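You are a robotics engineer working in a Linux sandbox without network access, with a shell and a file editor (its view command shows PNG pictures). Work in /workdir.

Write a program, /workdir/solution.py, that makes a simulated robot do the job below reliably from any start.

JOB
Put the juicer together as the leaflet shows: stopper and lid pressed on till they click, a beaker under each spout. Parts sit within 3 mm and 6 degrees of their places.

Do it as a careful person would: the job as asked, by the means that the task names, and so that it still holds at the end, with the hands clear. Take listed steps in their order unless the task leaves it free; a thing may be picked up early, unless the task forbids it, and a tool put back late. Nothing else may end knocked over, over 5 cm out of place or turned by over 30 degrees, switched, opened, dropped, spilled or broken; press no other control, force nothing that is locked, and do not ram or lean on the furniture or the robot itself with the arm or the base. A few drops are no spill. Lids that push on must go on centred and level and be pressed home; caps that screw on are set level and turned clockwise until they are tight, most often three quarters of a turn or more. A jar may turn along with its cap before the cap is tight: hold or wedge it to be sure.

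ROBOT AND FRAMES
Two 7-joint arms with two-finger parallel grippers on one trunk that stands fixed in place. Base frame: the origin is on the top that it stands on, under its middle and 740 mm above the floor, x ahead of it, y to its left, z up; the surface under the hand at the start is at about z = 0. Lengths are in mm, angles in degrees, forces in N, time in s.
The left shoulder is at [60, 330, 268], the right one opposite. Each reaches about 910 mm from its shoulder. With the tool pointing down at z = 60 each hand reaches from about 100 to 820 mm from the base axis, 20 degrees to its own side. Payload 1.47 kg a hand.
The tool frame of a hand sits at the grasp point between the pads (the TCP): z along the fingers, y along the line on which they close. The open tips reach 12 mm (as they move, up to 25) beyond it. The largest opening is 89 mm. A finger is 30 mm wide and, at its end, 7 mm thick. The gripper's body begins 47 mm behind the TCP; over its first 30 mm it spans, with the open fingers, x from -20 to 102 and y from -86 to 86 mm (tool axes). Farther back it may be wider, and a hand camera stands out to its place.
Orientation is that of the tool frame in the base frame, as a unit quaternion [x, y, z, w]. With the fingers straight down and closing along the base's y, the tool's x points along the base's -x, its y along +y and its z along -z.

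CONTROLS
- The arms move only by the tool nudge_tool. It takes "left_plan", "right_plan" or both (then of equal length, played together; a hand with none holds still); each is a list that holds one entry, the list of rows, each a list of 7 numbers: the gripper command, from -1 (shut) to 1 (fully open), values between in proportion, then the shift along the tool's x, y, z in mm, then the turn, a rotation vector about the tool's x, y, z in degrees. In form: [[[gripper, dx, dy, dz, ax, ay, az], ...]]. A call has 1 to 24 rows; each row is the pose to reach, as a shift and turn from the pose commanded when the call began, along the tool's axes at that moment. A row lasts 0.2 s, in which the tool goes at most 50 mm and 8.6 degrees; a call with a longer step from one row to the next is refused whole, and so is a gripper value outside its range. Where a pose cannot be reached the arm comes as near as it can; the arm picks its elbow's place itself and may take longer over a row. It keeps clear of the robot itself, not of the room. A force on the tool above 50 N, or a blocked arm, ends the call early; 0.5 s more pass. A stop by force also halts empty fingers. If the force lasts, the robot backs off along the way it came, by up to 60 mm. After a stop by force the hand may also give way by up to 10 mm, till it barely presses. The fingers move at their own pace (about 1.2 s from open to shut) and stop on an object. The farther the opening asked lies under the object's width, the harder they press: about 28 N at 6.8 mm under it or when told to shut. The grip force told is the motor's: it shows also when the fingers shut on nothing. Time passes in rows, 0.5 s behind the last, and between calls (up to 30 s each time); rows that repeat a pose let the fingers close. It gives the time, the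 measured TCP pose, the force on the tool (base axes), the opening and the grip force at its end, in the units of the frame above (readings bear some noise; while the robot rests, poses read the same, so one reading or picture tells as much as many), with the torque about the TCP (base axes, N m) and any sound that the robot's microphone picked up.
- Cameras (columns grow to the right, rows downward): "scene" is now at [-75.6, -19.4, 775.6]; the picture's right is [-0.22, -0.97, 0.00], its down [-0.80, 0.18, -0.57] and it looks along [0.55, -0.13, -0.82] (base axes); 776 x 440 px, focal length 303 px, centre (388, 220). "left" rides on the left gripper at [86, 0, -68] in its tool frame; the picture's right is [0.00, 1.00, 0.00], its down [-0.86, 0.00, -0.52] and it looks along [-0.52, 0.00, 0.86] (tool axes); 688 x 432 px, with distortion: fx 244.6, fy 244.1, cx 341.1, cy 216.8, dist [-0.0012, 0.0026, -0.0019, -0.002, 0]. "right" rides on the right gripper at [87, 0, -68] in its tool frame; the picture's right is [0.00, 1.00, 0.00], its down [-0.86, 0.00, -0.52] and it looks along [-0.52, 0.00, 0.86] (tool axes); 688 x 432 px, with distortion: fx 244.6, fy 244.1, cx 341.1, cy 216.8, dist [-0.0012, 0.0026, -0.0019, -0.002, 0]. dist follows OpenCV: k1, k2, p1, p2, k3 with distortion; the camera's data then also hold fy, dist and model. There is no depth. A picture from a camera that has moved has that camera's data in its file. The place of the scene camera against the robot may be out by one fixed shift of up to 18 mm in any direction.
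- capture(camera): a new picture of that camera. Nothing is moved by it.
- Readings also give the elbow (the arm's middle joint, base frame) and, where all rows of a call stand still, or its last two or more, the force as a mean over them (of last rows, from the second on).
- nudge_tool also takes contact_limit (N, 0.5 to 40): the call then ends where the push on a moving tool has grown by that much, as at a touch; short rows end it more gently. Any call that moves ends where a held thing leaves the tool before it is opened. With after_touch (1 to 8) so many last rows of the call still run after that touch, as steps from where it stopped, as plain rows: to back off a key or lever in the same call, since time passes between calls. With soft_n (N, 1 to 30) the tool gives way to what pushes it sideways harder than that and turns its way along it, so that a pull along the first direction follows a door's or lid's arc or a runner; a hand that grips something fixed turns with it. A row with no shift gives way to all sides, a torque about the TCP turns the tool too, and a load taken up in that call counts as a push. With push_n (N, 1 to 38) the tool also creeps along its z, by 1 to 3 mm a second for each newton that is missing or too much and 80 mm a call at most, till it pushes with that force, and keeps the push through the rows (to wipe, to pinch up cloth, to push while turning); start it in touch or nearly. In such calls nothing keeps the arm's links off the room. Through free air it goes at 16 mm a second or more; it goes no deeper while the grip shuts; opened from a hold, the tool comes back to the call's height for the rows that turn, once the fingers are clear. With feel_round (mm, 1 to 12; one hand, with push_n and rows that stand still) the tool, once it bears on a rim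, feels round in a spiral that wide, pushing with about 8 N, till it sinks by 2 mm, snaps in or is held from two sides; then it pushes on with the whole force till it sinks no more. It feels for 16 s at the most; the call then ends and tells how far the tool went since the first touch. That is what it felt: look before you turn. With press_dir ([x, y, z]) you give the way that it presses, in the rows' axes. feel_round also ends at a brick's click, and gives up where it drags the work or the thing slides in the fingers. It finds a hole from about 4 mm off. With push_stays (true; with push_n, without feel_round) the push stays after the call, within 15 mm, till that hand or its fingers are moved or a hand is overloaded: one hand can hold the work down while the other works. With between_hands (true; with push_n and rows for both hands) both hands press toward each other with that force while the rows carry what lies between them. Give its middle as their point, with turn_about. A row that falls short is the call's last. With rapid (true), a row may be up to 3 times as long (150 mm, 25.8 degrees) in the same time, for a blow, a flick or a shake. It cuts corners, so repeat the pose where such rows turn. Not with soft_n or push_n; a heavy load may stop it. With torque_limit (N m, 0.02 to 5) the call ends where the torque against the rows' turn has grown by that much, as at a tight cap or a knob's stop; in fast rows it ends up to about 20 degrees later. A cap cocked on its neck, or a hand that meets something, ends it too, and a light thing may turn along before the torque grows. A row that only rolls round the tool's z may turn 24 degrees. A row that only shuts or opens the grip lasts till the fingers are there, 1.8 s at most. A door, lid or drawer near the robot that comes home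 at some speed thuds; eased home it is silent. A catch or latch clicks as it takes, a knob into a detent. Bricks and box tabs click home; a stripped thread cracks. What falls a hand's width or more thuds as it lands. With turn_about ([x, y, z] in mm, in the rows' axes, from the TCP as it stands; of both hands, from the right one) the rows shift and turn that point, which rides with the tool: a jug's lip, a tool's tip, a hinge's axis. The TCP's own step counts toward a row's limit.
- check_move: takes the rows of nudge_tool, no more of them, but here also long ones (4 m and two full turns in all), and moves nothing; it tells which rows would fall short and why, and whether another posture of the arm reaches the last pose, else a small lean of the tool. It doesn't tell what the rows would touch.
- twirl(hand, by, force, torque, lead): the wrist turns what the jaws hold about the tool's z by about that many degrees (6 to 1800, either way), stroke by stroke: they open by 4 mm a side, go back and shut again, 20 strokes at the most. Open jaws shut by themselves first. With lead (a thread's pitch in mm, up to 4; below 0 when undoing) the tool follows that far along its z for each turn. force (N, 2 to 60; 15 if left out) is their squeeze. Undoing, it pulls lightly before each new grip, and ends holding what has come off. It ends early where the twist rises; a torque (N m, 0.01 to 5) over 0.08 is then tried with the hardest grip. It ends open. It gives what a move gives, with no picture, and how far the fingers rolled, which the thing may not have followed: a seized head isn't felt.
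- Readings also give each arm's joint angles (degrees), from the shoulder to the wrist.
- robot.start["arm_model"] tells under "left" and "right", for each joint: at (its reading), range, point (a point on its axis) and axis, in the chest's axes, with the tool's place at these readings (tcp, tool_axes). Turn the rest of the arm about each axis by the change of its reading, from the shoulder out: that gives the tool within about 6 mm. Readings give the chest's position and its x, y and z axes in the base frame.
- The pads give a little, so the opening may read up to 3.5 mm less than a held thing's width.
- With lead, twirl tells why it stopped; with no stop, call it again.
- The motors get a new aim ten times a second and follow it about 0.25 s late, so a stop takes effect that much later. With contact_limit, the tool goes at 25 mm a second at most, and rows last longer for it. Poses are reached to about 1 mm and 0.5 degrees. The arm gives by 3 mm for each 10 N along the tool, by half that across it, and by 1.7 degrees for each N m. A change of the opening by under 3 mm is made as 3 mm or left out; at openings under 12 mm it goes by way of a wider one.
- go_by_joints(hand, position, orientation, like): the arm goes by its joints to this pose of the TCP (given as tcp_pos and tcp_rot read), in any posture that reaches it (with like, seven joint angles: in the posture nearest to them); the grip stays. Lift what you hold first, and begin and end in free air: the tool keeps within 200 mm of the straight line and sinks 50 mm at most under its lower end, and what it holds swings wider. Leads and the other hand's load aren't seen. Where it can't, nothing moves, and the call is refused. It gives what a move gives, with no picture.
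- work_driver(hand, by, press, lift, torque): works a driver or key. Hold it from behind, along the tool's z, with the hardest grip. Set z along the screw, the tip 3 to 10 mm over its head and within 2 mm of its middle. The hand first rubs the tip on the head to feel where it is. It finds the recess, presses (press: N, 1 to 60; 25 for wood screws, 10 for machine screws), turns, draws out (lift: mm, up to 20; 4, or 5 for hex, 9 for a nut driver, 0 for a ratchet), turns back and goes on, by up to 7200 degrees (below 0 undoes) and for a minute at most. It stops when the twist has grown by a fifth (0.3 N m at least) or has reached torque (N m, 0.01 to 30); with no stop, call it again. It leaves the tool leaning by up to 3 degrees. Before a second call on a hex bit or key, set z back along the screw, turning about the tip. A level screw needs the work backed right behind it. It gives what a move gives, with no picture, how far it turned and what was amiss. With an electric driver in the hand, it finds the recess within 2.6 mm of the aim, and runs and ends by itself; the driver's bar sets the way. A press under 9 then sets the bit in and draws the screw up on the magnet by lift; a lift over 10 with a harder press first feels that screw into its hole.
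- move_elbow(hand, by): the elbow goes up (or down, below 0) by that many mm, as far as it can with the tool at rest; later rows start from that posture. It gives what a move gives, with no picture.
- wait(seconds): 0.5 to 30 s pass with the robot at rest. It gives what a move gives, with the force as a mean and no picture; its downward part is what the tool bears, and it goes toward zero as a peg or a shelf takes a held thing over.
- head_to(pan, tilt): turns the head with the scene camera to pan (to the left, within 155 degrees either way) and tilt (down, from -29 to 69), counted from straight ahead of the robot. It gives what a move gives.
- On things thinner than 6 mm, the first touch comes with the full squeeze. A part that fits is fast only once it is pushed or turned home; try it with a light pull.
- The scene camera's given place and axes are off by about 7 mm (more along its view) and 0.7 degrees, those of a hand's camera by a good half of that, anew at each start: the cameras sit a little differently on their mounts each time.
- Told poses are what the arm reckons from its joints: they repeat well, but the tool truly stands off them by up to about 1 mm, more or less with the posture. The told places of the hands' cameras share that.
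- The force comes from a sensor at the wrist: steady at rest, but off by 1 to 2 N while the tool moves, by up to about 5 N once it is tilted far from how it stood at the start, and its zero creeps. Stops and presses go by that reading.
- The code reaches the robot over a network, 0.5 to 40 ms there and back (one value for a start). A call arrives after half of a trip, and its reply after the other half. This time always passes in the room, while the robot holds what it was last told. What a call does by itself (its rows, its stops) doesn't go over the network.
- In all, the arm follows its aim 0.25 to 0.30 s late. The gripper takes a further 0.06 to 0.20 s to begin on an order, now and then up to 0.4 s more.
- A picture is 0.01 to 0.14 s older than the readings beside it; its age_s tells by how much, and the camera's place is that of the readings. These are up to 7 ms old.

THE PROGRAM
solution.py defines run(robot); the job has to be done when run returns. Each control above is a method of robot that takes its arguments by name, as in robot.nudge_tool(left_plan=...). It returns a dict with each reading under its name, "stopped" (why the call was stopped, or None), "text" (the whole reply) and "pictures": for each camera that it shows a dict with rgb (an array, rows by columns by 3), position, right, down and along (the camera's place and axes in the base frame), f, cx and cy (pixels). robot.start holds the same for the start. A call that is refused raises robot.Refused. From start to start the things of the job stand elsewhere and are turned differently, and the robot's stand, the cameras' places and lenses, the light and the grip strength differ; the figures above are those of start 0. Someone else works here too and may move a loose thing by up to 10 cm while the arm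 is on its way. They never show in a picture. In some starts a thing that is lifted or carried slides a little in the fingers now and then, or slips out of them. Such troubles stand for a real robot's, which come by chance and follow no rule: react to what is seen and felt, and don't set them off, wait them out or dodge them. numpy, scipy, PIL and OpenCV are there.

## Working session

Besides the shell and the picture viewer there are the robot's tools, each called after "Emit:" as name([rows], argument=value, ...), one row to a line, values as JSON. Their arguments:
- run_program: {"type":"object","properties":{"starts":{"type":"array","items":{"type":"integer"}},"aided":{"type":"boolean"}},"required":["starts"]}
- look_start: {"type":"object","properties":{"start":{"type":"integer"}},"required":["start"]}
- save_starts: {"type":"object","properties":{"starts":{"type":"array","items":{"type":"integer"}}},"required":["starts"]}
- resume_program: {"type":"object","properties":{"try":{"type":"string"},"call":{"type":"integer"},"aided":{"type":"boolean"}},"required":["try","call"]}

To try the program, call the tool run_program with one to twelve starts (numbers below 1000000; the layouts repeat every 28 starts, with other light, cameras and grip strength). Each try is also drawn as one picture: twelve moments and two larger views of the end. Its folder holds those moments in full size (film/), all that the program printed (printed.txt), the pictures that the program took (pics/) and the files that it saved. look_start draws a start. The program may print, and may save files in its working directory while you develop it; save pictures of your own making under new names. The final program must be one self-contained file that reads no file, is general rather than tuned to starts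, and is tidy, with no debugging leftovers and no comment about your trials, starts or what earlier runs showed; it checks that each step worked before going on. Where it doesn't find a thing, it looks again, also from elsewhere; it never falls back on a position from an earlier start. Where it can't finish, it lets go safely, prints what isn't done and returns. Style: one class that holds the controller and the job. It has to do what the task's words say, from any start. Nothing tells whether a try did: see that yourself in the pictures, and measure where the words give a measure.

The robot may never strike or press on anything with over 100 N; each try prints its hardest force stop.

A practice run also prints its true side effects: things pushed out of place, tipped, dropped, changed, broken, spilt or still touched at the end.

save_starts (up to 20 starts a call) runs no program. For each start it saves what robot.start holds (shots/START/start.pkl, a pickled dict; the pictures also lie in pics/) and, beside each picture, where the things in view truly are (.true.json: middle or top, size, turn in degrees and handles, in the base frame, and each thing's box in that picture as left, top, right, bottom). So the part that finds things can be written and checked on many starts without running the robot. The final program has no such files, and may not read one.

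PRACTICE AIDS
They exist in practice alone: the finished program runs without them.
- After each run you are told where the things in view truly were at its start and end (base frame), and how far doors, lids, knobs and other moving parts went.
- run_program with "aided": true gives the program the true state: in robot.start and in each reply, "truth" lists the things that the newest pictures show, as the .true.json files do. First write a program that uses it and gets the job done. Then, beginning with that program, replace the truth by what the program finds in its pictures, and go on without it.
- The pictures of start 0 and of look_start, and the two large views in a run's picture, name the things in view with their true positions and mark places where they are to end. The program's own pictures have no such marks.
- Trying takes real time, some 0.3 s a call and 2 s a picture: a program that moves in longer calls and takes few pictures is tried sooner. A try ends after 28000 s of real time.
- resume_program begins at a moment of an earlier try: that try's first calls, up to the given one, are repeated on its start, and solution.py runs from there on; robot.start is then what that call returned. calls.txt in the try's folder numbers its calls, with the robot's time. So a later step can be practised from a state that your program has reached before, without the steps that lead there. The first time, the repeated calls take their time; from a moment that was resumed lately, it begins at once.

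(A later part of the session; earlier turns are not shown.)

```bash
cd /workdir && sed -n 1,520p src/d_job.py
```

```text
# ---------------------------------------------------------------- the job

def tightness(room, least, ample):
    """A cost for little room."""
    return 10 * np.maximum(1 - room / ample, 0) ** 2 + UNFIT * (room < least)


def apart(one, other):
    """The level distance between the middles of two things."""
    return norm((middle(one.kind, one.pose) - middle(other.kind, other.pose))[:2])


def overlap(one, other):
    """Whether two things on the table are too near each other for both to be there."""
    return apart(one, other) < 0.8 * (MARKS[one.kind][1] + MARKS[other.kind][1])


def stands_free(thing, others):
    """Whether a thing that was spotted stands in none of some others. The stopper may stand in its holder."""
    points = carry(thing.pose, part_points(thing.kind))
    return not any(distance(points, other.kind, other.pose).min() < -8
                   or (other.kind in GRIPS and on_table(other.kind, other.pose) and overlap(thing, other))
                   for other in others if other.kind != 'holder')


def period(part):
    """The steps in which a part may be turned about its axis when it is set down. Any will do after a fall."""
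    return PERIOD.get(part.kind, 15) if part.grip is GRIPS[part.kind] else 15


def doubt(part):
    return STANDING if on_table(part.kind, part.pose) else SEATED


def seat(goal):
    return goal.support.pose @ pose(goal.offset)


def parting(goal):
    """Where a part is when the fingers let it go at a goal."""
    return raised(seat(goal), goal.drop)


def table_goal(frame, drop=0):
    """A stop on the table, on the way to a part's place."""
    return Record(support=body(frame, KNOWN), offset=(0, 0, 0), rise=PICK_RISE, drop=drop, final=False)


def assembled(base, before):
    """The juicer on a base at some pose, as it will stand before a kind of part is put in."""
    built = {'base': body(base, KNOWN, 'base')}
    for kind, support, offset, _ in STEPS[:[step[0] for step in STEPS].index(before)]:
        built[kind] = body(built[support].pose @ pose(offset), KNOWN, kind)
    return list(built.values())


def choose(candidates, wanted, least):
    """The best fitting candidates that are wanted and do not stand in one another."""
    chosen = []
    for thing in sorted(candidates, key=lambda thing: -thing.fit):
        if (thing.fit > least and [other.kind for other in chosen].count(thing.kind) < wanted.count(thing.kind)
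                and not any(overlap(thing, other) for other in chosen)):
            chosen.append(thing)
    return chosen


def best_grasp(part, taking, setting):
    """The least cost of taking a part and setting it down with one grasp, and which hand and grasp that is."""
    setting = setting.reshape(len(HANDS), -1, len(HEADINGS))
    setting = np.min([np.roll(setting, turn // 15, -1) for turn in range(0, 360, period(part))], 0)
    cost = taking + setting.reshape(taking.shape)
    side, index = np.unravel_index(cost.argmin(), cost.shape)
    return Record(cost=cost.min(), hand=list(HANDS)[side], grip=part.grip, index=index)


class JuicerJob:
    """Drives the robot and keeps what is known about the parts. A step that fails raises RuntimeError."""

    def __init__(self, robot):
        self.robot = robot
        self.reading = robot.start
        self.arms = {hand: read_arm(robot.start, hand) for hand in HANDS}
        self.aim = {hand: self.tool(hand) for hand in HANDS}
        self.opening = dict.fromkeys(HANDS, WIDE)
        self.hand = 'right'                     # the hand that moved last
        self.parked = set()
        self.trail = []                         # poses by which that hand came into a tight place
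        self.barred = {hand: [] for hand in HANDS}      # poses at which something has gone wrong
        self.mounts = {hand: body(pose(), MOUNT) for hand in HANDS}
        self.table = {}                         # the table's colour in each camera
        self.tours = 0
        self.fixtures = [body(upright(), KNOWN, 'post')]
        self.fixtures += [body(arm.foot, KNOWN, 'column') for arm in self.arms.values()]
        self.heights = None                     # how high things may stand on the table
        self.room = None                        # the distance from all of them that are no parts
        self.walls = np.full(2, np.inf)         # the x of the wall ahead and the y of that to the left
        self.leaflets = []
        self.base = None
        self.loose = []                         # parts that are not yet in their places
        self.placed = {}                        # those that are, by their step
        self.part = self.goal = None            # what is being worked on
        self.held = None
        self.slack = 0                          # by how much the usual distances are cut, where nothing else will do
        self.first_seen = {}                    # where a thing stood before it was pushed aside
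        self.handled = False                    # whether a part was moved since this was last cleared

    # ------------------------------------------------------------ readings and plain moves

    def call(self, control, **arguments):
        self.reading = getattr(self.robot, control)(**arguments)
        sound = str(self.reading.get('heard'))
        if self.part and self.part.kind in SNAP_TRAVEL and ('snap' in sound or 'click' in sound):
            self.part.clicked = True
        D.call(self, control, arguments)  #D
        return self.reading

    def tool(self, hand):
        return pose(self.reading[hand + '_tcp_pos'],
                    Rotation.from_quat(self.reading[hand + '_tcp_rot']).as_rotvec(degrees=True))

    def joints(self, hand):
        return np.array(self.reading[hand + '_joint angles'], float)

    def gap(self, hand):
        return self.reading[hand + '_finger_gap']

    def force(self, hand):
        return np.array(self.reading[hand + '_contact_force'])

    def nudge(self, hand, moves, **limits):
        rows = [[2 * self.opening[hand] / WIDE - 1, *map(float, move)] for move in moves]
        return self.call('nudge_tool', **{hand + '_plan': [rows]}, **limits)

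    def grip(self, hand, opening):
        if opening != self.opening[hand]:
            self.opening[hand] = opening
            self.nudge(hand, np.zeros((1, 6)))

    def glide(self, hand, target, step=25, touch=None):
        """Goes straight to a pose, in rows of some mm. Gives False if a touch or anything else kept it from there."""
        while True:
            move = twist(inverse(self.aim[hand]) @ target)
            count = int(np.ceil(max(norm(move[:3]) / step, norm(move[3:]) / 5, 1)))
            moves = np.outer(np.arange(1, min(count, 24) + 1) / count, move)
            if self.nudge(hand, moves, **({'contact_limit': touch} if touch else {}))['stopped']:
                self.aim[hand] = self.tool(hand)
                return False
            self.aim[hand] = self.aim[hand] @ pose(moves[-1, :3], moves[-1, 3:])
            D.landed(self, hand)  #D
            if norm((self.tool(hand) - self.aim[hand])[:2, 3]) > 4 and norm(self.force(hand)) < 5:
                self.aim[hand] = self.tool(hand)
                return False
            if count <= 24:
                return True

    def feel_along(self, hand, targets, step=5, touch=6):
        """Goes through some poses till something is touched, and remembers the way back."""
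        for target in targets:
            self.trail.append(self.aim[hand])
            if not self.glide(hand, target, step, touch):
                return False
        return True

    def back_out(self):
        while self.trail:
            self.glide(self.hand, self.trail.pop(), 12)

    def leave(self, hand, tool, way):
        """Goes from a grip to where the hand hovers. Gives whether it got there."""
        self.trail.clear()
        return all(self.glide(hand, pose(way[i]) @ tool, *pace) for i, *pace in ((1, 6), (3, 5, 12), (5, 25)))

    def swing(self, hand, target, joints):
        """Goes to a pose by the joints."""
        self.call('go_by_joints', hand=hand, position=target[:3, 3].tolist(), like=joints.tolist(),
                  orientation=Rotation.from_matrix(target[:3, :3]).as_quat().tolist())
        self.aim[hand] = target
        D.landed(self, hand, joints)  #D
        if self.reading['stopped'] or norm(self.tool(hand)[:3, 3] - target[:3, 3]) > 5:
            self.aim[hand] = self.tool(hand)
            raise RuntimeError(f'the {hand} arm did not get there: {self.reading["stopped"]}')

    # ------------------------------------------------------------ room and routes

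    def things(self):
        """All that stands about and is known by its shape."""
        things = [self.base, *self.placed.values(), *self.loose, *self.leaflets]
        return without(things, None, self.held and self.held.part)

    def holders(self):
        return [thing for thing in self.loose if thing.kind == 'holder']

    def clutter_distance(self, points):
        if self.room is None:
            return points[..., 2] - CLUTTER_TOP + 50
        cells = (points - [GROUND[0].start, GROUND[1].start, 0]) / 10
        return ndimage.map_coordinates(self.room, np.moveaxis(cells, -1, 0), order=1, mode='nearest')

    def wall_distance(self, points):
        return np.minimum(self.walls[0] - points[..., 0], self.walls[1] - points[..., 1])

    def clearances(self, points, radii, things, ample):
        """For each of several clouds of points or spheres: how far it keeps from each of the things near by."""
        far = ample + np.max(radii)
        low, high = points.min((0, 1)) - far, points.max((0, 1)) + far
        for thing in things:
            outside = carry(thing.pose, part_points(thing.kind))
            if (low < outside.max(0)).all() and (outside.min(0) < high).all():
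                yield (distance(points, thing.kind, thing.pose, far) - radii).min(1)

    def crowding(self, points, radii, things, least, ample):
        """A cost for how near each comes to things and clutter."""
        return (2 * tightness((self.clutter_distance(points) - radii).min(1), -8, 32)
                + sum(tightness(room, least, ample) for room in self.clearances(points, radii, things, ample)))

    def hemming(self, hand, points, radii):
        """The same for the table, the walls and the robot itself, from which the arm keeps its own distances."""
        own, other, far = self.arms[hand], self.arms[OTHER[hand]], 75 + np.max(radii)
        rooms = [points[..., 2] - 2, self.wall_distance(points) - 4, norm(points - own.points[1]) - 106]
        rooms += [distance(points, kind, frame, far) - kept
                  for kind, frame, kept in (('post', pose(), 6), ('column', own.foot, 38), ('column', other.foot, 50))]
        low, high = points.min((0, 1)) - far, points.max((0, 1)) + far
        rooms += [norm(points - centre) - radius - 50 for centre, radius in zip(other.waiting, LINK_RADII)
                  if (low - radius < centre).all() and (centre < high + radius).all()]
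        return tightness((np.min(rooms, 0) - radii).min(1), 0, 20)

    def rate(self, hand, paths, shell, things, margin=0):
        """The cost of each of several short paths of the tool, with points that ride on it."""
        arm, count, ends = self.arms[hand], len(paths), paths[:, [0, -1]]
        joints, miss = solve(arm, ends.reshape(-1, 4, 4))
        cost = strain(arm, joints, miss).reshape(count, 2).sum(1)
        joints = joints.reshape(count, 2, 7)
        cost += UNFIT * (abs(joints[:, 0] - joints[:, 1]).max(1) > 70)
        for tool in self.barred[hand]:
            unlike = abs((ends - tool) * (60, 60, 60, 1)).max((2, 3)).min(1)
            cost += 15 * (unlike < 25) + 4 * (unlike < 125)
        fit = cost < UNFIT
        if fit.any():
            spheres, radii = link_spheres(arm, joints[fit].reshape(-1, 7)), LINK_RADII + margin
            cost[fit] += (self.crowding(spheres[:, SWINGING], radii[SWINGING], things, 6, 30)
                          + self.hemming(hand, spheres[:, LOWER_ARM], radii[LOWER_ARM])).reshape(-1, 2).max(1)
        for some in in_lots(np.flatnonzero(cost < UNFIT), 24):
            points = carry(paths[some], shell).reshape(len(some), -1, 3)
            cost[some] += self.crowding(points, margin, things, 1, 12)
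            cost[some] += self.hemming(hand, points + (0, 0, margin), margin)
        return cost

    def either_hand(self, paths, shell, things, margin=0):
        """The same for both hands; the one at work is preferred."""
        return np.array([self.rate(hand, paths, shell, things, margin) + 3 * (hand != self.hand) for hand in HANDS])

    def leg(self, hand, start, end, shell):
        """A stretch that is straight in the joints: its postures and poses, the room at each, and its cost."""
        arm, length = self.arms[hand], norm((end - start) * JOINT_LEVERS)
        joints = np.linspace(start, end, int(length / 12) + 2)
        tools, spheres, rooms = forward(arm, joints)[0], link_spheres(arm, joints), []
        for points, radii in ((carry(tools, shell), 0), (spheres[:, SWINGING], LINK_RADII[SWINGING])):
            bounds = np.minimum(self.clutter_distance(points) + 12, self.wall_distance(points))
            rooms += [(bounds - radii).min(1), (points[..., 2] - radii).min(1) / 2.5,
                      *self.clearances(points, radii, self.things(), 60)]
        hemming = sum(np.minimum(self.hemming(hand, *cloud), 30)
                      for cloud in ((carry(tools, shell), 0), (spheres[:, LOWER_ARM], LINK_RADII[LOWER_ARM])))
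        blocked = any(room.min() < min(3, room[0] - 1, room[-1] - 1) for room in rooms)
        room = np.min(rooms, 0)
        cost = (tightness(room, -np.inf, 60) + hemming + 0.3).mean() * length / 100
        return Record(joints=joints, tools=tools, room=room, cost=np.inf if blocked else cost)

    def plan_route(self, hand, target):
        """The legs of a roomy way to a pose: up and away from the start, across, and in to the target."""
        arm, shell = self.arms[hand], hand_points(self.gap(hand), spacing=25)
        if self.held and self.held.hand == hand:
            shell = np.vstack([shell, carry(self.held.place, part_points(self.held.part.kind))])
        start, (end,) = self.joints(hand), solve(arm, target[None])[0]
        outs = [self.leg(hand, start, via, shell) for via in [start, *postures_round(arm, self.tool(hand))]]
        ins = [self.leg(hand, via, end, shell) for via in [end, *postures_round(arm, target)]]

        def promise(pair):
            first, last = pair
            return (first.cost + last.cost + 0.003 * norm((last.joints[0] - first.joints[-1]) * JOINT_LEVERS)
                    + tightness(np.array([first.room[-1], last.room[0]]), 3, 60).sum())

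        best, least = None, np.inf
        for number, (first, last) in enumerate(sorted(product(outs, ins), key=promise)):
            if first.cost + last.cost < least - 1 and (number < 25 or not best):
                across = self.leg(hand, first.joints[-1], last.joints[0], shell)
                cost = first.cost + across.cost + last.cost + 20 * (min(first.room[-1], last.room[0]) < ROOMY)
                if cost < least:
                    best, least = (first, across, last), cost
        D.route(hand, least, best)  #D
        if not best:
            raise RuntimeError(f'the {hand} hand has no free way there')
        legs = [leg for leg in best if leg is best[1] or np.ptp(leg.joints, axis=0).any()]
        legs[-1].tools[-1] = target
        return legs

    def follow(self, hand, leg):
        """Goes along a leg: by the joints if it is roomy and the arm agrees, else feeling its way."""
        last, done = len(leg.joints) - 1, 0
        if leg.room.min() > ROOMY:
            with suppress(self.robot.Refused):
                for stop in np.linspace(0, last, int(np.ptp(leg.joints[:, 0]) // 65) + 2).astype(int)[1:]:
                    self.swing(hand, leg.tools[stop], leg.joints[stop])
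                    done = stop
        for tool in leg.tools[last:done:-4][::-1]:
            D.log('feeling', tool[:3, 3], leg.room.min().round(1))  #D
            self.glide(hand, tool, 5, touch=8)
            if self.reading['stopped'] or norm(self.tool(hand)[:3, 3] - tool[:3, 3]) > 12:
                raise RuntimeError(f'the {hand} hand is held up on its way')

    def route(self, hand, target):
        """Takes a hand through free air to a pose."""
        self.hand = hand
        self.parked.discard(hand)
        self.trail.clear()
        self.barred[hand].append(target)
        for leg in self.plan_route(hand, target):
            self.follow(hand, leg)
        self.barred[hand].pop()

    def park(self, hand):
        if hand not in self.parked:
            self.route(hand, self.arms[hand].parking)
            self.parked.add(hand)

    def travel(self, hand, target, opening):
        """Takes a hand to a pose and an opening, with the other arm out of the way."""
        self.park(OTHER[hand])
        self.grip(hand, min(opening, self.opening[hand]))
        self.route(hand, target)
        self.grip(hand, opening)

    # ------------------------------------------------------------ looking

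    def look(self, hand):
        reply = self.robot.capture(camera=hand)
        picture = develop(reply['pictures'][hand], hand, self.tool(hand), self.gap(hand), self.mounts[hand])
        if hand in self.table:
            picture.colours = colour_maps(picture.image, self.table[hand])
        D.look(self, picture, reply)  #D
        return picture

    def view(self, hand, tool):
        """A picture from a pose, in a list; none if the hand cannot get there."""
        try:
            self.travel(hand, tool, WIDE)
        except RuntimeError as trouble:
            print(f'A view is left out: {trouble}')
            return []
        return [self.look(hand)]

    def tour(self):
        """Pictures of the whole table from both hands, each time from other places."""
        pictures, shift = [], self.tours % 3
        self.tours += 1
        for hand, side in HANDS.items():
            own = []
            for x, y, heading in SURVEY:
                own += self.view(hand, tool_pose((x - 40 * shift, side * (y - 45 * shift), 400), side * heading))
            if hand not in self.table:
                set_true(own)
                self.table[hand] = table_colour(own)
                for picture in own:
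                    picture.colours = colour_maps(picture.image, self.table[hand])
            pictures += own
        return pictures

    def survey(self):
        """Finds all parts that are still wanted, trues the cameras on them and maps what else stands about."""
        pictures = self.tour()
        wanted = [step[0] for step in STEPS if step not in self.placed] + ['base'] * (not self.placed)
        fixed = [self.base, *self.placed.values()] if self.placed else []
        candidates = [size_up(pictures, kind, x, y, fixed) for kind in dict.fromkeys(wanted)
                      for x, y in spot(pictures, kind, (-60, 740, -1150, 800), 2 + 2 * wanted.count(kind))]
        candidates = [thing for thing in candidates if stands_free(thing, fixed + self.fixtures)]
        clear = choose(candidates, wanted, 0.55)
        settle(clear, clear + fixed, True)
        for thing in without(candidates, *clear):
            settle([thing], fixed, False)
        clear = choose(candidates, wanted, 0.55)
        for kind in dict.fromkeys(wanted):
            if [thing.kind for thing in clear].count(kind) < wanted.count(kind):
                candidates += self.fallen(pictures, kind, clear + fixed)
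        found = choose(candidates, wanted, 0.38)
        for thing in found:
            thing.views = []
        self.loose = [thing for thing in found if thing.kind != 'base']
        self.base = next((thing for thing in found + fixed if thing.kind == 'base'), None)
        self.leaflets = find_leaflets(pictures)
        if self.base:
            self.loose += self.holder_near(pictures)
        self.map_clutter(pictures)
        D.surveyed(self, candidates)  #D

    def holder_near(self, pictures):
        """The stopper's holder, in a list, if it stands near the place of a beaker."""
        candidates = [size_up_holder(pictures, place, self.things()) for x, y in beaker_places(self.base.pose)[:, :2, 3]
                      for place in spot(pictures, 'holder', (x - 140, x + 140, y - 140, y + 140), 3)
                      if all(distance(np.array([(*place, 8)]), thing.kind, thing.pose) > 8 for thing in self.things())]
        D.recognised(self, Record(kind='holder'), candidates)  #D
        return choose(candidates, ['holder'], 0.6)

    def map_clutter(self, pictures):
        self.heights = np.full(np.mgrid[GROUND].shape[1:], float(CLUTTER_TOP))
        for picture in pictures:
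            carve(self.heights, picture)
        self.walls = [np.mgrid[GROUND[axis]][(self.heights == 0).sum(1 - axis) >= 10].max(initial=least) + 5
                      for axis, least in enumerate((500, 850))]
        self.heights[footprints(self.things() + self.fixtures, 20)] = 0
        self.room = clutter_room(self.heights)

    def views_of(self, thing, count):
        """Pictures of where a thing is thought to be, from well above it and from headings far apart."""
        centre, headings = middle(thing.kind, thing.pose), np.tile(HEADINGS, 2)
        heights = np.repeat([max(centre[2] + 150, 250), 360], len(HEADINGS))
        views = upright(*centre[:2], heights) @ tool_pose((0, 0, 0), headings) @ upright(x=50)
        cost = self.either_hand(views[:, None], hand_points(WIDE), self.things()) + heights / 40
        points, others = carry(thing.pose, part_points(thing.kind)), without(self.things(), thing)
        for number, eye in enumerate(carry(views, CAMERA)[:, 0]):
            cost[:, number] += 30 * np.mean(screened(points, eye, others))
        pictures = []
        while len(pictures) < count and cost.min() < UNFIT:
            side, best = np.unravel_index(cost.argmin(), cost.shape)
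            cost += 30 * np.maximum(1 - abs(wrap(headings - headings[best])) / 120, 0)
            cost[1 - side] += 5
            pictures += self.view(list(HANDS)[side], views[best])
        return pictures

    def track(self, picture, thing, spread, roam):
        """Fits a thing anew within some mm of where it was. Gives whether it is there; None if it cannot be seen."""
        before, others = thing.pose, self.things() + ([self.held.part] if self.held else [])
        stand(thing, before, spread)
        put(thing, best_shift([picture], thing, others, roam)[0])
        turn_by_tab([picture], thing)
        if thing.kind == 'cage' and not has_fallen(thing):
            yaws, fit = turn_fits(picture, thing, others)
            stand(thing, thing.pose @ upright(yaw=wrap(yaws[fit.argmax()], 180)), spread)
        refine([(picture, thing)], others)
        (fit,), weight = agreement(picture, thing, others, thing.pose[None])
        D.tracked(self, picture, thing, before, fit, weight)  #D
        alone = thing is not self.base and on_table(thing.kind, before)
        if fit < (0.3 if alone else SHOWS) or weight < (90 if thing is self.base else 30):
            put(thing, before)
            return None if weight < (300 if thing is self.base else 30) else False
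        return True

    def see_juicer(self, picture):
        """Measures the juicer as a whole, which may have been moved. Gives whether it shows."""
        base, before = self.base, self.base.pose
        seen = self.track(picture, base, BUILT if base.riders else KNOWN, 3)
        if seen is False:
            seen = hunt([picture], base, self.things(), before, MOVED, pose()) > SHOWS + 0.1
            D.log('juicer hunted', seen, twist(inverse(before) @ base.pose))  #D
            if not seen:
                put(base, before)
        return seen

    def learn_held(self, part, hand, place, pinch):
        """Measures a part that was just gripped, and keeps how it looks in the fingers."""
        picture, others, seen = self.look(hand), without(self.things(), part), body(pose(), GRIPPED, part.kind)
        believe(seen, picture.tool @ place, GRIPPED, pinch)
        turn_by_tab([picture], seen)
        blur = 1.5 if part.kind == 'pusher' else 1      # its edges are rounded
        refine([(picture, seen)], others, (3 * blur, 2 * blur, 1.5 * blur))
        seen.edges = edges_as_seen(picture, seen, others, 2.5 * blur)
        self.held = Record(part=part, hand=hand, place=inverse(picture.tool) @ seen.pose, pinch=pinch, seen=seen)
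        D.held(self, picture, picture.tool @ place, 'first', fit_of([picture], seen, others))  #D

    def see_held(self, picture):
        """Measures how the held part sits in the fingers, which may have changed."""
        held, seen, expected = self.held, self.held.seen, picture.tool @ self.held.place
        believe(seen, expected, GRIPPED, held.pinch)
        refine([(picture, seen)])
        best, best_fit = seen.pose, fit_of([picture], seen, [])
        D.held(self, picture, expected, 'steady', best_fit)  #D
        for spread in (SLID, SWUNG):
            if best_fit < 0.7:
                fit = hunt([picture], seen, [], expected, spread, held.pinch)
                D.held(self, picture, expected, 'SLID' if fit > best_fit + 0.06 else 'slid', fit)  #D
                if fit > best_fit + 0.06:
                    best, best_fit = seen.pose, fit
        put(held.part, best)
        held.place = inverse(picture.tool) @ best

    def fallen(self, pictures, kind, others, hints=()):
        """Candidates for a part that has fallen over, at some places or wherever one may be, or askew on its seat."""
        candidates = []
        if self.heights is not None and kind in LYING:
            places = [place for place in strays(pictures, kind, self.heights, others + self.fixtures)
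                      if self.wall_distance(place) > MARKS[kind][1]]
            candidates += [size_up_lying(pictures, kind, place, others) for place in [*hints, *places[:4]]]
            candidates = [thing for thing in candidates if stands_free(thing, others + self.fixtures)]
        if self.part and self.part.kind == kind and not on_table(kind, seat(self.goal)):
            frame = seat(self.goal)
            frame = frame @ upright(yaw=(yaw_of(self.part.pose) - yaw_of(frame)) * (PERIOD.get(kind) != 360))
            thing = body(frame, SEATED, kind)
            thing.fit = hunt(pictures, thing, others, frame, ASKEW, level_axes(frame, middle(kind, frame)))
            if middle(kind, thing.pose)[2] > middle(kind, frame)[2] - 3:
                candidates.append(thing)
        return candidates

    def recognise(self, pictures, part, least):
        """Looks for a part round where it was, standing or fallen. Gives whether it shows."""
        (x, y, _), others = middle(part.kind, part.pose), without(self.things(), part)
        candidates = [size_up(pictures, part.kind, *place, others)
                      for place in [(x, y), *spot(pictures, part.kind, (x - 250, x + 250, y - 250, y + 250), 4)]]
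        candidates = [thing for thing in candidates if stands_free(thing, others + self.fixtures)]
        for thing in candidates:
            settle([thing], others, False)
        hints = [thing.pose[:2, 3] for thing in choose(candidates, [part.kind], 0.3)]
        if hints or len(pictures) > 1:
            candidates += self.fallen(pictures, part.kind, others, hints)
        D.recognised(self, part, candidates)  #D
        found = choose(candidates, [part.kind], least)
        if found:
            put(part, found[0].pose)
        return bool(found)

    def find_again(self, part, picture=None):
        """Finds a part that is not where it was: in the picture at hand, from above, or on the whole table."""
```

```bash
cd /workdir && sed -n 520,800p src/d_job.py
```

```text
        """Finds a part that is not where it was: in the picture at hand, from above, or on the whole table."""
        if not (picture and self.recognise([picture], part, 0.55)):
            if not self.recognise(self.views_of(part, 3), part, SHOWS):
                self.survey()

    # ------------------------------------------------------------ choosing a grasp

    def rate_ways(self, hand, part, frames, places, pinches, rise, opening):
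        """For a part at some poses and sitting so in the tool: costs, and the best ways with and without it."""
        grip, others = part.grip, without(self.things(), part)
        shell, tools = hand_points(opening, tip_reach(grip.width)), frames @ inverse(places)
        stacked = not on_table(part.kind, frames[0])
        margin = 3 * (opening == grip.leave and not stacked) - self.slack
        ways = ways_out(tools, frames @ pinches, grip.depth, rise)[:1 if stacked else 2 if len(grip.radii) > 1 else 4]

        def rubbing(chosen, paths):
            points = carry(inverse(frames[chosen, None]) @ paths, shell)
            return tightness(distance(points, part.kind, pose(), 5).min((1, 2), initial=5), 1 - 2 * self.slack, 5)

        still = self.rate(hand, tools[:, None], shell, others, margin)
        still[still < UNFIT] += rubbing(still < UNFIT, tools[still < UNFIT, None])
        loaded, empty = np.tile(still + UNFIT, (2, len(ways), 1))
        for number, way in enumerate(ways):
            chosen = (still < UNFIT) & (np.maximum(loaded.min(0), empty.min(0)) > still + 3 + number)
            if chosen.any():
                paths = pose(way[chosen]) @ tools[chosen, None]
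                cost = self.rate(hand, paths, shell, others, margin) + number
                empty[number, chosen] = cost + rubbing(chosen, paths)
                if not stacked:
                    shifts = pose(np.hstack(np.linspace(way[chosen, :-1], way[chosen, 1:], 4)[1:]))
                    load = carry(shifts @ frames[chosen, None], part_points(part.kind)).reshape(len(cost), -1, 3)
                    cost += np.minimum(self.crowding(load, 0, others + self.fixtures, -1, 10), 60)
                    cost += sum(UNFIT * (room < -3) for room in self.clearances(load, 0, self.base.riders, 10))
                loaded[number, chosen] = cost
        each = np.arange(len(tools))
        return np.maximum(loaded.min(0), empty.min(0)), ways[loaded.argmin(0), each], ways[empty.argmin(0), each]

    def grasp_costs(self, part, frame, rise, opening):
        """The cost of each of a part's grasps at a pose, by hand."""
        options = grasps(part)
        frames = np.tile(frame, (len(options.tools), 1, 1))
        return np.array([self.rate_ways(hand, part, frames, inverse(options.tools), options.pinches, rise, opening)[0]
                         for hand in HANDS]) + options.costs

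    def setting_costs(self, part, goal):
        return self.grasp_costs(part, parting(goal), goal.rise, part.grip.leave)

    def taking_costs(self, part, frame):
        cost = self.grasp_costs(part, frame, self.pick_rise(part.kind, frame), part.grip.come)
        return cost + [[2 * (hand != self.hand)] for hand in HANDS]

    def pick_rise(self, kind, frame):
        return PICK_RISE if on_table(kind, frame) else self.goal.rise

    def free_spots(self, part, near, count=5, spacing=70):
        """Stops on the bare table, the roomiest and nearest to a place first."""
        grid = np.mgrid[160:560:20, -700:500:20, 20:21].reshape(3, -1).T.astype(float)
        room = np.min([distance(grid, thing.kind, thing.pose, 200)
                       for thing in without(self.things(), part) + self.fixtures] + [self.clutter_distance(grid)], 0)
        room -= norm(part_points(part.kind)[:, :2]).max()
        merit = np.where(room > 12, np.minimum(room, 70) - 0.2 * norm(grid[:, :2] - near), -np.inf)
        spots = []
        while len(spots) < count and np.isfinite(merit.max()):
            spots.append(grid[merit.argmax(), :2])
            merit[norm(grid[:, :2] - spots[-1]) < spacing] = -np.inf
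        yaws = range(0, PERIOD.get(part.kind, 90), 90)
        return [table_goal(upright(*place, 0, yaw)) for place in spots for yaw in yaws]

    def plan_rescue(self, part, goal):
        """The grasp that stands up a part that has fallen over, or lays it where that can be done; and its goal."""
        rest, setting = next(lying_poses(part.kind)), {}
        standing = [stop for stop in self.free_spots(part, MIDDLE, 8, 120) if yaw_of(seat(stop)) == 0]
        lying = [table_goal(seat(stop) @ upright(yaw=yaw) @ rest, LAID_DOWN.get(part.kind, 0))
                 for stop in standing for yaw in range(0, 360, 45)]

        def choices(frame, ends):
            """The best grasp from a pose to each of some ends, the cheapest first."""
            options = []
            for part.grip in FALLEN_GRIPS[part.kind]:
                taking = self.taking_costs(part, frame)
                for end in ends if taking.min() < UNFIT else ():
                    key = id(part.grip), id(end)
                    if key not in setting:
                        setting[key] = self.setting_costs(part, end) + 10 * end.final
                    options.append((best_grasp(part, taking, setting[key]), end))
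            return sorted(options + [(Record(cost=np.inf), None)], key=lambda option: option[0].cost)

        best = choices(part.pose, [goal] + standing)[0]
        D.log('rescue', part.kind, 'direct', best[0].cost)  #D
        for grasp, stop in choices(part.pose, lying) if best[0].cost > 45 else ():
            if grasp.cost + 10 < min(best[0].cost, UNFIT):
                grasp.cost = max(grasp.cost, choices(seat(stop), [goal] + standing)[0][0].cost) + 10
                best = min(best, (grasp, stop), key=lambda option: option[0].cost)
        D.log('  ->', best[0].cost, best[1] and (best[0].hand, best[0].grip.at, twist(seat(best[1]))))  #D
        return best

    def plan(self, part, goal):
        """The grasp that brings a part to its goal, or to a stop from where that can be done; and which of them."""
        part.grip = GRIPS[part.kind]
        taking, setting = self.taking_costs(part, part.pose), self.setting_costs(part, goal)
        D.log('plan', part.kind, 'taking', taking.min(1), 'setting', setting.min(1))  #D
        if part.kind == 'beaker' and goal.final and setting.min() > 12:
            starts = [(push.cost + 10, stop, self.setting_costs(part, stop)) for push, stop in self.push_starts(part)]
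            D.log('  push starts', [(round(c), round(s.min())) for c, _, s in starts])  #D
            _, goal, setting = min([(0, goal, setting)] + starts, key=lambda entry: entry[0] + entry[2].min())
        best, enough = best_grasp(part, taking, setting), taking.min() + setting.min() + 30
        for stop in self.free_spots(part, MIDDLE) if max(taking.min(), setting.min()) < UNFIT else ():
            if best.cost < enough:
                break
            there = self.setting_costs(part, stop)
            first = best_grasp(part, taking, there)
            first.cost = max(first.cost, best_grasp(part, there, setting).cost) + 15
            D.log('  stop', seat(stop)[:2, 3], first.cost)  #D
            if first.cost < best.cost:
                best, goal = first, stop
        D.log('  ->', best.hand, round(best.cost, 1), 'lean', grasps(part).leans[best.index], goal.final)  #D
        return best, goal

    def best_push(self, kind, starts, ends, tools, others, margin=0):
        """The cheapest of some pushes, each given by a thing's poses before and after and the tool's pose after."""
        opening = PUSHES[kind].opening
        shell, back = hand_points(opening), (starts - ends)[:, :3, 3]
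        back *= 1 + 14 / norm(back)[:, None]
        paths = pose(np.stack([0 * back, back / 2, back, back + (0, 0, 40), back + (0, 0, 80)], 1)) @ tools[:, None]
        cost = self.either_hand(paths, shell, others, margin) + norm(back) / 20
        for frames, poses, least in ((ends, paths[:, :1], -4), (starts, paths[:, 2:], 4)):
            points = carry(inverse(frames[:, None]) @ poses, shell)
            cost += UNFIT * (distance(points, kind, pose(), 10).min((1, 2)) < least)
        swept = carry(np.linspace(starts, ends, 4, axis=1), part_points(kind)).reshape(len(tools), -1, 3)
        cost += self.crowding(swept, 0, others + self.fixtures, 0, 8)
        side, best = np.unravel_index(cost.argmin(), cost.shape)
        return Record(cost=cost.min(), hand=list(HANDS)[side], path=paths[best], opening=opening, end=ends[best])

    def plan_push(self, part, place):
        """The way to push a beaker from a place to its goal. The fingers centre it if it stands a little aside."""
        way = (seat(self.goal)[:3, 3] - place)[:2]
        turns = np.array([turn for turn in range(-45, 46, 15) if norm(way) * abs(np.sin(np.radians(turn))) < 2.5])
        options = pushes('beaker', seat(self.goal), np.degrees(np.arctan2(way[1], way[0])) + turns, norm(way) + 0.1)
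        return self.best_push('beaker', *options, without(self.things(), part))

    def plan_shove(self, holder):
        """The way to push the stopper's holder off the beakers' places with the shut fingers; None if it is off."""
        beakers = carry(beaker_places(self.base.pose), circle(26, 8, count=72)).reshape(-1, 3)
        if distance(beakers, 'holder', holder.pose).min() > 3:
            return None
        options, origin = [], self.first_seen.setdefault('holder', holder.pose[:3, 3])
        for start in holder.pose @ upright(yaw=np.arange(0, 360, 90)):
            clear = [end for end in start @ upright(x=np.arange(SHOVE - 4, 0, -2))
                     if distance(beakers, 'holder', end).min() > 4 and norm(end[:3, 3] - origin) < SHOVE]
            for end in clear[-4:][:1]:
                for (heading, behind), lean in product(((0, 15), (90, 8), (180, 15), (270, 8)), range(-30, 31, 15)):
                    tool = tool_pose((-22.5 - behind, 0, 6 + abs(lean) / 4), heading, lean) @ upright(z=-tip_reach(0))
                    options.append((start, end, end @ tool))
        return options and self.best_push('holder', *np.swapaxes(options, 0, 1), without(self.things(), holder))

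    def beaker_trouble(self, base):
        """With the base at some pose: the cost of pushing in the harder beaker, once the juicer is built."""
        others = assembled(base, 'beaker') + self.leaflets + self.holders()
        return max(self.best_push('beaker', *pushes('beaker', place, HEADINGS, 45), others, 2).cost
                   for place in beaker_places(base))

    def plan_shift(self):
        """The way to push the bare base to where both beakers can be brought in; None if that is not needed."""
        base, options, now = self.base, [], self.beaker_trouble(self.base.pose)
        for turn, length in product(range(0, 360, 10), (25, SHOVE)) if now > 18 else ():
            end = base.pose @ upright(yaw=turn) @ upright(x=length, yaw=-turn)
            push = self.best_push('base', *pushes('base', end, [yaw_of(end) + turn], length),
                                  without(self.things(), base))
            if push.cost < UNFIT:
                options.append((push.cost / 3 + self.beaker_trouble(end), push))
        D.log('shift', round(now), [(round(c), (p.end - base.pose)[:2, 3]) for c, p in options])  #D
        cost, push = min(options, key=lambda option: option[0], default=(np.inf, None))
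        return push if cost < min(now - 8, UNFIT) else None

    def push_starts(self, part):
        """The best few stops from which a beaker can be pushed to its goal, each with that push."""
        places = np.vstack([circle(length, 0, *seat(self.goal)[:2, 3], 24) for length in (25, 45, 70, 110)])
        room = np.min([distance(places + (0, 0, 50), thing.kind, thing.pose)
                       for thing in without(self.things(), part) + self.fixtures], 0)
        starts = [(self.plan_push(part, place), table_goal(pose(place))) for place in places[room > 36]]
        return sorted((start for start in starts if start[0].cost < UNFIT), key=lambda start: start[0].cost)[:8]

    # ------------------------------------------------------------ taking and setting down

    def fail(self, tool, trouble):
        """Ends a step, and keeps the hand at work from poses like this one where it can."""
        self.barred[self.hand].append(tool)
        raise RuntimeError(trouble)

    def holds(self):
        """Whether the part is still in the fingers, which are first given time to shut if they are under way."""
        hand, width = self.held.hand, self.held.part.grip.width
        if 0.6 * width < self.gap(hand) < width - 2:
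            self.nudge(hand, np.zeros((5, 6)))
        return self.gap(hand) > 0.6 * width

    def check_hold(self):
        if not self.holds():
            raise RuntimeError(f'the {self.held.part.kind} slipped out of the fingers')

    def still_there(self, part, planned):
        """Looks at a part that the hand is coming for. If it is not where it was, backs out and finds it."""
        picture = self.look(self.hand)
        seen = self.track(picture, part, doubt(part), 6)
        moved = twist(inverse(planned) @ part.pose)
        if seen is not False and norm(moved[:3]) < 8 and norm(moved[3:]) < 8:
            return True
        self.back_out()
        if not seen:
            self.find_again(part, picture)
        return False

    def take(self, part, hand, index):
        """Takes a part with a grasp. Gives False if it does not stand where the grasp was chosen."""
        grip, planned, options = part.grip, part.pose, grasps(part)
        grasp, pinch = options.tools[index], options.pinches[index]
        _, (way_out,), (way_in,) = self.rate_ways(hand, part, planned[None], inverse(grasp)[None], pinch[None],
                                                  self.pick_rise(part.kind, planned), grip.come)
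        self.travel(hand, pose(way_in[5]) @ planned @ grasp, grip.come)
        for stage in ((5, 3), (3, 1, 0)):
            if not self.still_there(part, planned):
                return False
            if not self.feel_along(hand, pose(way_in[list(stage)]) @ part.pose @ grasp):
                self.fail(planned @ grasp, f'the fingers met something on their way to the {part.kind}')
        self.grip(hand, 0)
        if abs(self.gap(hand) - grip.width) > max(3.5, 0.1 * grip.width):
            self.grip(hand, min(max(grip.come, self.gap(hand) + 10), WIDE))
            self.fail(planned @ grasp, f'the fingers did not close on the {part.kind}')
        self.learn_held(part, hand, inverse(grasp), pinch)
        part.pressed = False
        if not self.leave(hand, self.aim[hand], way_out):
            self.fail(planned @ grasp, f'the {part.kind} did not come away')
        return True

    def holding_at(self, goal, turn):
        """The tool's pose with the held part at a goal, turned so about its axis."""
        return parting(goal) @ upright(yaw=turn) @ inverse(self.held.place)

    def carry_over(self, goal):
        """Brings the held part over a goal. Gives its turn there, the way in and the way out."""
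        hand, part = self.held.hand, self.held.part
        turns = np.arange(0, 360, period(part))
        places, pinches = (np.tile(frame, (len(turns), 1, 1)) for frame in (self.held.place, self.held.pinch))
        for self.slack in SLACKS:
            cost, ways_in, ways_back = self.rate_ways(hand, part, parting(goal) @ upright(yaw=turns), places,
                                                      pinches, goal.rise, part.grip.leave)
            best = cost.argmin()
            D.log('carry', part.kind, round(cost.min(), 1), 'turn', turns[best], ways_in[best, 3], ways_back[best, 3])  #D
            if cost[best] < UNFIT:
                self.travel(hand, pose(ways_in[best, 5]) @ self.holding_at(goal, turns[best]), 0)
                return turns[best], ways_in[best], ways_back[best]
        raise RuntimeError(f'the {part.kind} cannot be set down there as it sits in the fingers')

    def line_up(self, goal):
        """Looks at the held part and its goal, and moves till the one hovers right over the other."""
        hand, chosen = self.held.hand, None
        for _ in range(8):
            picture = self.look(hand)
            self.check_hold()
            self.see_held(picture)
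            if chosen:
                if goal.final and self.see_juicer(picture) and goal.support is not self.base:
                    self.track(picture, goal.support, RIDING, 1)
                target = pose(chosen[1][5]) @ self.holding_at(goal, chosen[0])
                change = twist(inverse(self.aim[hand]) @ target)
                if norm(change[:3]) < 15 and norm(change[3:]) < 8:
                    if self.glide(hand, target) and norm(change[:3]) < 4 and norm(change[3:]) < 2.5:
                        return chosen
                    continue
            chosen = self.carry_over(goal)
        raise RuntimeError(f'the {self.held.part.kind} does not come to rest over its place')

    def lower(self, goal, home, way):
        """Lowers the held part along a way till it rests, and presses a stopper in. Gives whether it is home."""
        hand, part = self.held.hand, self.held.part
        proud = SNAP_TRAVEL.get(part.kind, 0) * goal.final
        if (self.feel_along(hand, pose([*way, (0, 0, proud + 6)]) @ home)
                and self.feel_along(hand, [home], 1.5, 4) and not goal.drop):
            self.feel_along(hand, [raised(home, -6)], 1.5, 4)
        self.check_hold()
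        short = self.tool(hand)[:3, 3] - home[:3, 3]
```

```bash
cd /workdir && sed -n 800,1090p src/d_job.py
```

```text
        short = self.tool(hand)[:3, 3] - home[:3, 3]
        D.log('set', part.kind, 'short', short, self.reading[hand + '_contact_force'])  #D
        if norm(short[:2]) > 4 or not -4.5 < short[2] < proud + 5.5:
            return part.clicked
        if part.kind == 'stopper' and goal.final:
            self.press(hand, part, 30)
            return part.clicked or -5 < self.tool(hand)[2, 3] - home[2, 3] < 3
        return True

    def set_down(self, goal):
        """Brings the held part to a goal, feels it go home, and lets go."""
        hand, part = self.held.hand, self.held.part
        for aside in TRIES:
            turn, way_in, way_out = self.line_up(goal)
            home = pose((*aside, 0)) @ self.holding_at(goal, turn)
            if self.lower(goal, home, way_in[[5, 3] if any(aside) else [3]]):
                break
            self.back_out()
        else:
            self.fail(home, f'the {part.kind} does not go into its place')
        self.grip(hand, part.grip.leave)
        self.held = None
        put(part, seat(goal) @ upright(yaw=turn))
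        self.leave(hand, self.aim[hand], way_out)

    def press(self, hand, part, most):
        """Pushes down in small steps till a part clicks or the force has grown by so much, and eases off."""
        rest, start = self.force(hand)[2], self.aim[hand]
        for depth in np.arange(2, 40, 2):
            if part.clicked or self.force(hand)[2] - rest > most or self.tool(hand)[2, 3] < start[2, 3] - 12:
                break
            self.glide(hand, raised(start, -depth))
            D.log('  press', self.tool(hand)[2, 3].round(1), round(self.force(hand)[2] - rest, 1))  #D
        self.glide(hand, raised(start, self.tool(hand)[2, 3] - start[2, 3]), 6)

    def press_on(self, part):
        """Presses a part home with the finger tips, in its middle."""
        opening, top, headings = PRESSES[part.kind]
        tools = part.pose @ tool_pose((0, 0, top + tip_reach(opening)), headings)
        paths = raised(tools[:, None], np.linspace(3, 75, 4))
        cost = self.either_hand(paths, hand_points(opening), self.things())
        side, best = np.unravel_index(cost.argmin(), cost.shape)
        if cost.min() >= UNFIT:
            raise RuntimeError(f'no hand reaches the {part.kind} to press it')
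        self.travel(list(HANDS)[side], paths[best, -1], opening)
        part.pressed = True
        if self.feel_along(self.hand, [raised(tools[best], 8)]):
            self.glide(self.hand, raised(tools[best], -5), 1.5, touch=4)
            D.log('press_on', round(self.tool(self.hand)[2, 3] - tools[best, 2, 3], 1))  #D
            self.press(self.hand, part, 36)
        self.back_out()

    def push(self, part, push):
        """Pushes a thing as planned. Gives False if it or the juicer does not stand where it was."""
        before, planned = self.base.pose, part.pose
        self.travel(push.hand, push.path[-1], push.opening)
        self.see_juicer(self.look(push.hand))
        if norm(carry(self.base.pose @ inverse(before), push.end[None, :3, 3])[0] - push.end[:3, 3]) > 6:
            return False
        if not self.still_there(part, planned):
            return False
        put(self.base, before)
        way, how = (push.path[0] - push.path[2])[:3, 3], PUSHES[part.kind]
        done = (self.feel_along(push.hand, push.path[[4, 2]])
                and self.feel_along(push.hand, [pose(way * how.lag / norm(way)) @ push.path[0]], 3, how.force))
        put(part, push.end if done else planned)
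        self.back_out()
        if not done and part is not self.base:
            self.fail(push.path[0], f'the hand met something while pushing the {part.kind}')
        return True

    def push_in(self, part, push):
        """Pushes a beaker most of the way, measures it, and pushes on in the same way by what is left."""
        way = (push.end - part.pose)[:3, 3]
        short = pose(-way * min(0.5, 12 / norm(way)))
        push.path[0], push.end = short @ push.path[0], short @ push.end
        if not (self.push(part, push) and self.measure(part, self.views_of(part, 2))):
            return False
        left = (seat(self.goal) - part.pose)[:3, 3] * (1, 1, 0)
        if left @ way < norm(way) or norm((part.pose - push.end)[:2, 3]) > 6:
            return True
        push.path[0], push.end = pose(left) @ push.path[0], seat(self.goal)
        return self.push(part, push)

    def recover(self):
        """After a failed step: backs out, sets down what is still held, and finds the part again."""
        self.back_out()
        for stop in self.free_spots(self.held.part, self.tool(self.hand)[:2, 3]) if self.held else ():
            if self.held and self.holds():
                try:
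                    self.set_down(stop)
                except RuntimeError:
                    self.back_out()
        if self.held:
            self.let_go()
        if any(part is self.part for part in self.loose):
            self.find_again(self.part)

    def let_go(self):
        """Opens the fingers where the hand is, after lowering what they hold till it stands on something."""
        hand, part = self.held.hand, self.held.part
        if self.holds():
            self.feel_along(hand, [raised(self.aim[hand], -self.aim[hand][2, 3])])
        self.grip(hand, min(self.gap(hand) + 14, WIDE))
        frame = self.tool(hand) @ self.held.place
        self.held = None
        put(part, upright(*middle(part.kind, frame)[:2], 0, yaw_of(frame)))
        self.back_out()

    # ------------------------------------------------------------ the steps

    def begin(self, step):
        """Sets a step's goal, and its part: the loose one of that kind that is nearest."""
        kind, support, offset, rise = step
        while not (self.base and any(part.kind == kind for part in self.loose)):
            if self.tours >= 6:
                raise RuntimeError(f'the {kind if self.base else "base"} is not to be seen')
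            self.survey()
        support = next(thing for thing in self.things() if thing.kind == support)
        self.goal = Record(support=support, offset=offset, rise=rise, drop=LET_DOWN.get(kind, 0), final=True)
        self.part = min((part for part in self.loose if part.kind == kind),
                        key=lambda part: norm(part.pose[:2, 3] - seat(self.goal)[:2, 3]))
        return self.part

    def is_home(self, part, limit):
        error = inverse(seat(self.goal)) @ part.pose
        turn = wrap(yaw_of(error)) * (PERIOD.get(part.kind) == 360)
        return norm(error[:2, 3]) < limit and abs(error[2, 3]) < limit and tilt_of(error) < 4 and abs(turn) < 5

    def measure(self, part, pictures):
        """Measures how a part that was let go stands to the juicer. Gives whether the pictures show that."""
        standing, places = on_table(part.kind, part.pose), []
        for picture in pictures:
            if (self.see_juicer(picture) or not standing) and self.track(picture, part, doubt(part), 5):
                places.append(inverse(self.base.pose) @ part.pose)
        if places:
            places[-1][:3, 3] = np.mean([place[:3, 3] for place in places], 0)
            put(part, self.base.pose @ places[-1])
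        D.measured(self, part, places)  #D
        return bool(places)

    def bring(self, part):
        """Brings a part to its goal or nearer to it. Gives whether it should now be there."""
        self.handled, left = True, (seat(self.goal) - part.pose)[:3, 3]
        near = part.kind == 'beaker' and norm(left) < 120 and tilt_of(part.pose) < 5
        if near:
            push = self.plan_push(part, part.pose[:3, 3])
            D.log('push', push.hand, round(push.cost, 1), left[:2])  #D
            if push.cost < UNFIT:
                return self.push_in(part, push)
        for self.slack in SLACKS[:2]:
            grasp, goal = (self.plan_rescue if has_fallen(part) else self.plan)(part, self.goal)
            if grasp.cost < UNFIT:
                break
        else:
            raise RuntimeError(f'no hand can bring the {part.kind} to its place')
        part.grip = grasp.grip
        if not self.take(part, grasp.hand, grasp.index):
            return False
        if near and goal.final and norm(left) < 6:      # a small shift is truest from where the hand found it
            goal = table_goal(upright(*part.pose[:2, 3] + left[:2]))
        self.set_down(goal)
        if has_fallen(part):
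            self.find_again(part)
            return False
        return goal.final or part.kind == 'beaker'

    def access(self, part, loose):
        """The least cost of taking a part in any way, if the loose things were these."""
        kept, self.loose, costs = self.loose, loose, []
        for part.grip in grips_for(part):
            costs.append(self.taking_costs(part, part.pose).min())
        self.loose = kept
        return min(costs)

    def built_in(self, part):
        """Whether the juicer, as it will stand when a part is wanted, leaves a hand much less room for it."""
        built = assembled(self.base.pose, part.kind)[1:]
        later = [thing for thing in self.loose if all(thing.kind != other.kind for other in built)] + built
        return self.access(part, self.loose) < min(self.access(part, later) - 25, UNFIT)

    def put_aside(self, parts):
        """Takes the first of some parts to a free spot. Gives whether there was one."""
        for part in parts:
            for stop in self.free_spots(part, MIDDLE):
                D.log('put aside', part.kind)  #D
                self.part, self.goal = part, stop
                self.bring(part)
                return True
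        return False

    def unblock(self, part):
        """Takes away a part that keeps the hands from another. Gives whether there was one."""
        others = [other for other in without(self.loose, part, *self.holders()) if apart(other, part) < 250]
        return self.access(part, self.loose) >= UNFIT and self.put_aside(
            other for other in others if self.access(part, without(self.loose, other)) < UNFIT)

    def make_room(self):
        """Moves the holder or the base if a beaker would have no room, or a part that the juicer would box in.

        Gives whether anything was to be moved.
        """
        for holder in self.holders():
            push = self.plan_shove(holder)
            if push and push.cost < UNFIT:
                self.part, self.goal = holder, table_goal(push.end)
                self.push(holder, push)
                return True
        push = self.tours < 3 and self.plan_shift()
        if push:
            if self.push(self.base, push):
                self.survey()
            return True
        return self.put_aside(part for part in without(self.loose, self.part, *self.holders())
                              if apart(part, self.base) < 450 and self.built_in(part))

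    def attempt(self, step, number):
        """One go at a step. Gives whether the part is then in its place."""
        part, self.slack = self.begin(step), 0
        if number < 6 and not self.placed and self.make_room():
            return False
        limit = 0.1 * number + (1.5 if part.kind == 'beaker' else 3)
        if not part.clicked and (part.pressed or not self.is_home(part, limit)):
            if (number and self.unblock(part)) or not self.bring(part):
                return False
        if not (part.clicked or (part.kind != 'beaker' and self.measure(part, [self.look(self.hand)]))
                or self.measure(part, self.views_of(part, 2))):
            self.find_again(part)
            return False
        for _ in range(2):
            if part.kind in SNAP_TRAVEL and not part.clicked and self.is_home(part, limit + 2):
                self.press_on(part)
        if not (part.clicked if part.kind in SNAP_TRAVEL else self.is_home(part, limit)):
            return False
        self.loose = without(self.loose, part)
        self.placed[step] = part
        if part.kind != 'beaker':
            put(part, upright(*seat(self.goal)[:3, 3], yaw_of(part.pose)))
            self.base.riders.append(part)
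        return True

    def do_step(self, step):
        """Tries a step till it is done. Gives whether it is."""
        troubled = False
        for number in range(14):
            try:
                if troubled:
                    self.recover()
                troubled = False
                if self.attempt(step, number):
                    D.stage(self, step[0])  #D
                    return True
            except RuntimeError as trouble:
                print(f'{step[0]}: {trouble}')
                D.trouble(self, trouble)  #D
                troubled = True
        return False

    def check_beakers(self):
        """Looks at the beakers in turn, till one is still in its place after the other was last moved."""
        for step in STEPS[-2:] * 3:
            self.loose.append(self.placed.pop(step))
            put(self.loose[-1], self.base.pose @ pose(step[2]))
            self.handled = False
            if not (self.do_step(step) and self.handled):
                break

    def run(self):
        """Does the steps in their order and leaves the hands clear."""
        if all(self.do_step(step) for step in STEPS):
            self.check_beakers()
        done = len(self.placed) == len(STEPS)
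        print('The juicer is put together.' if done else
              'Not done: ' + ', '.join(step[0] for step in STEPS if step not in self.placed))
        try:
            self.back_out()
            if self.held:
                self.recover()
            for hand in (self.hand, OTHER[self.hand]):
                self.park(hand)
        except RuntimeError as trouble:
            print(f'The hands are not parked: {trouble}')


def run(robot):
    JuicerJob(robot).run()
```

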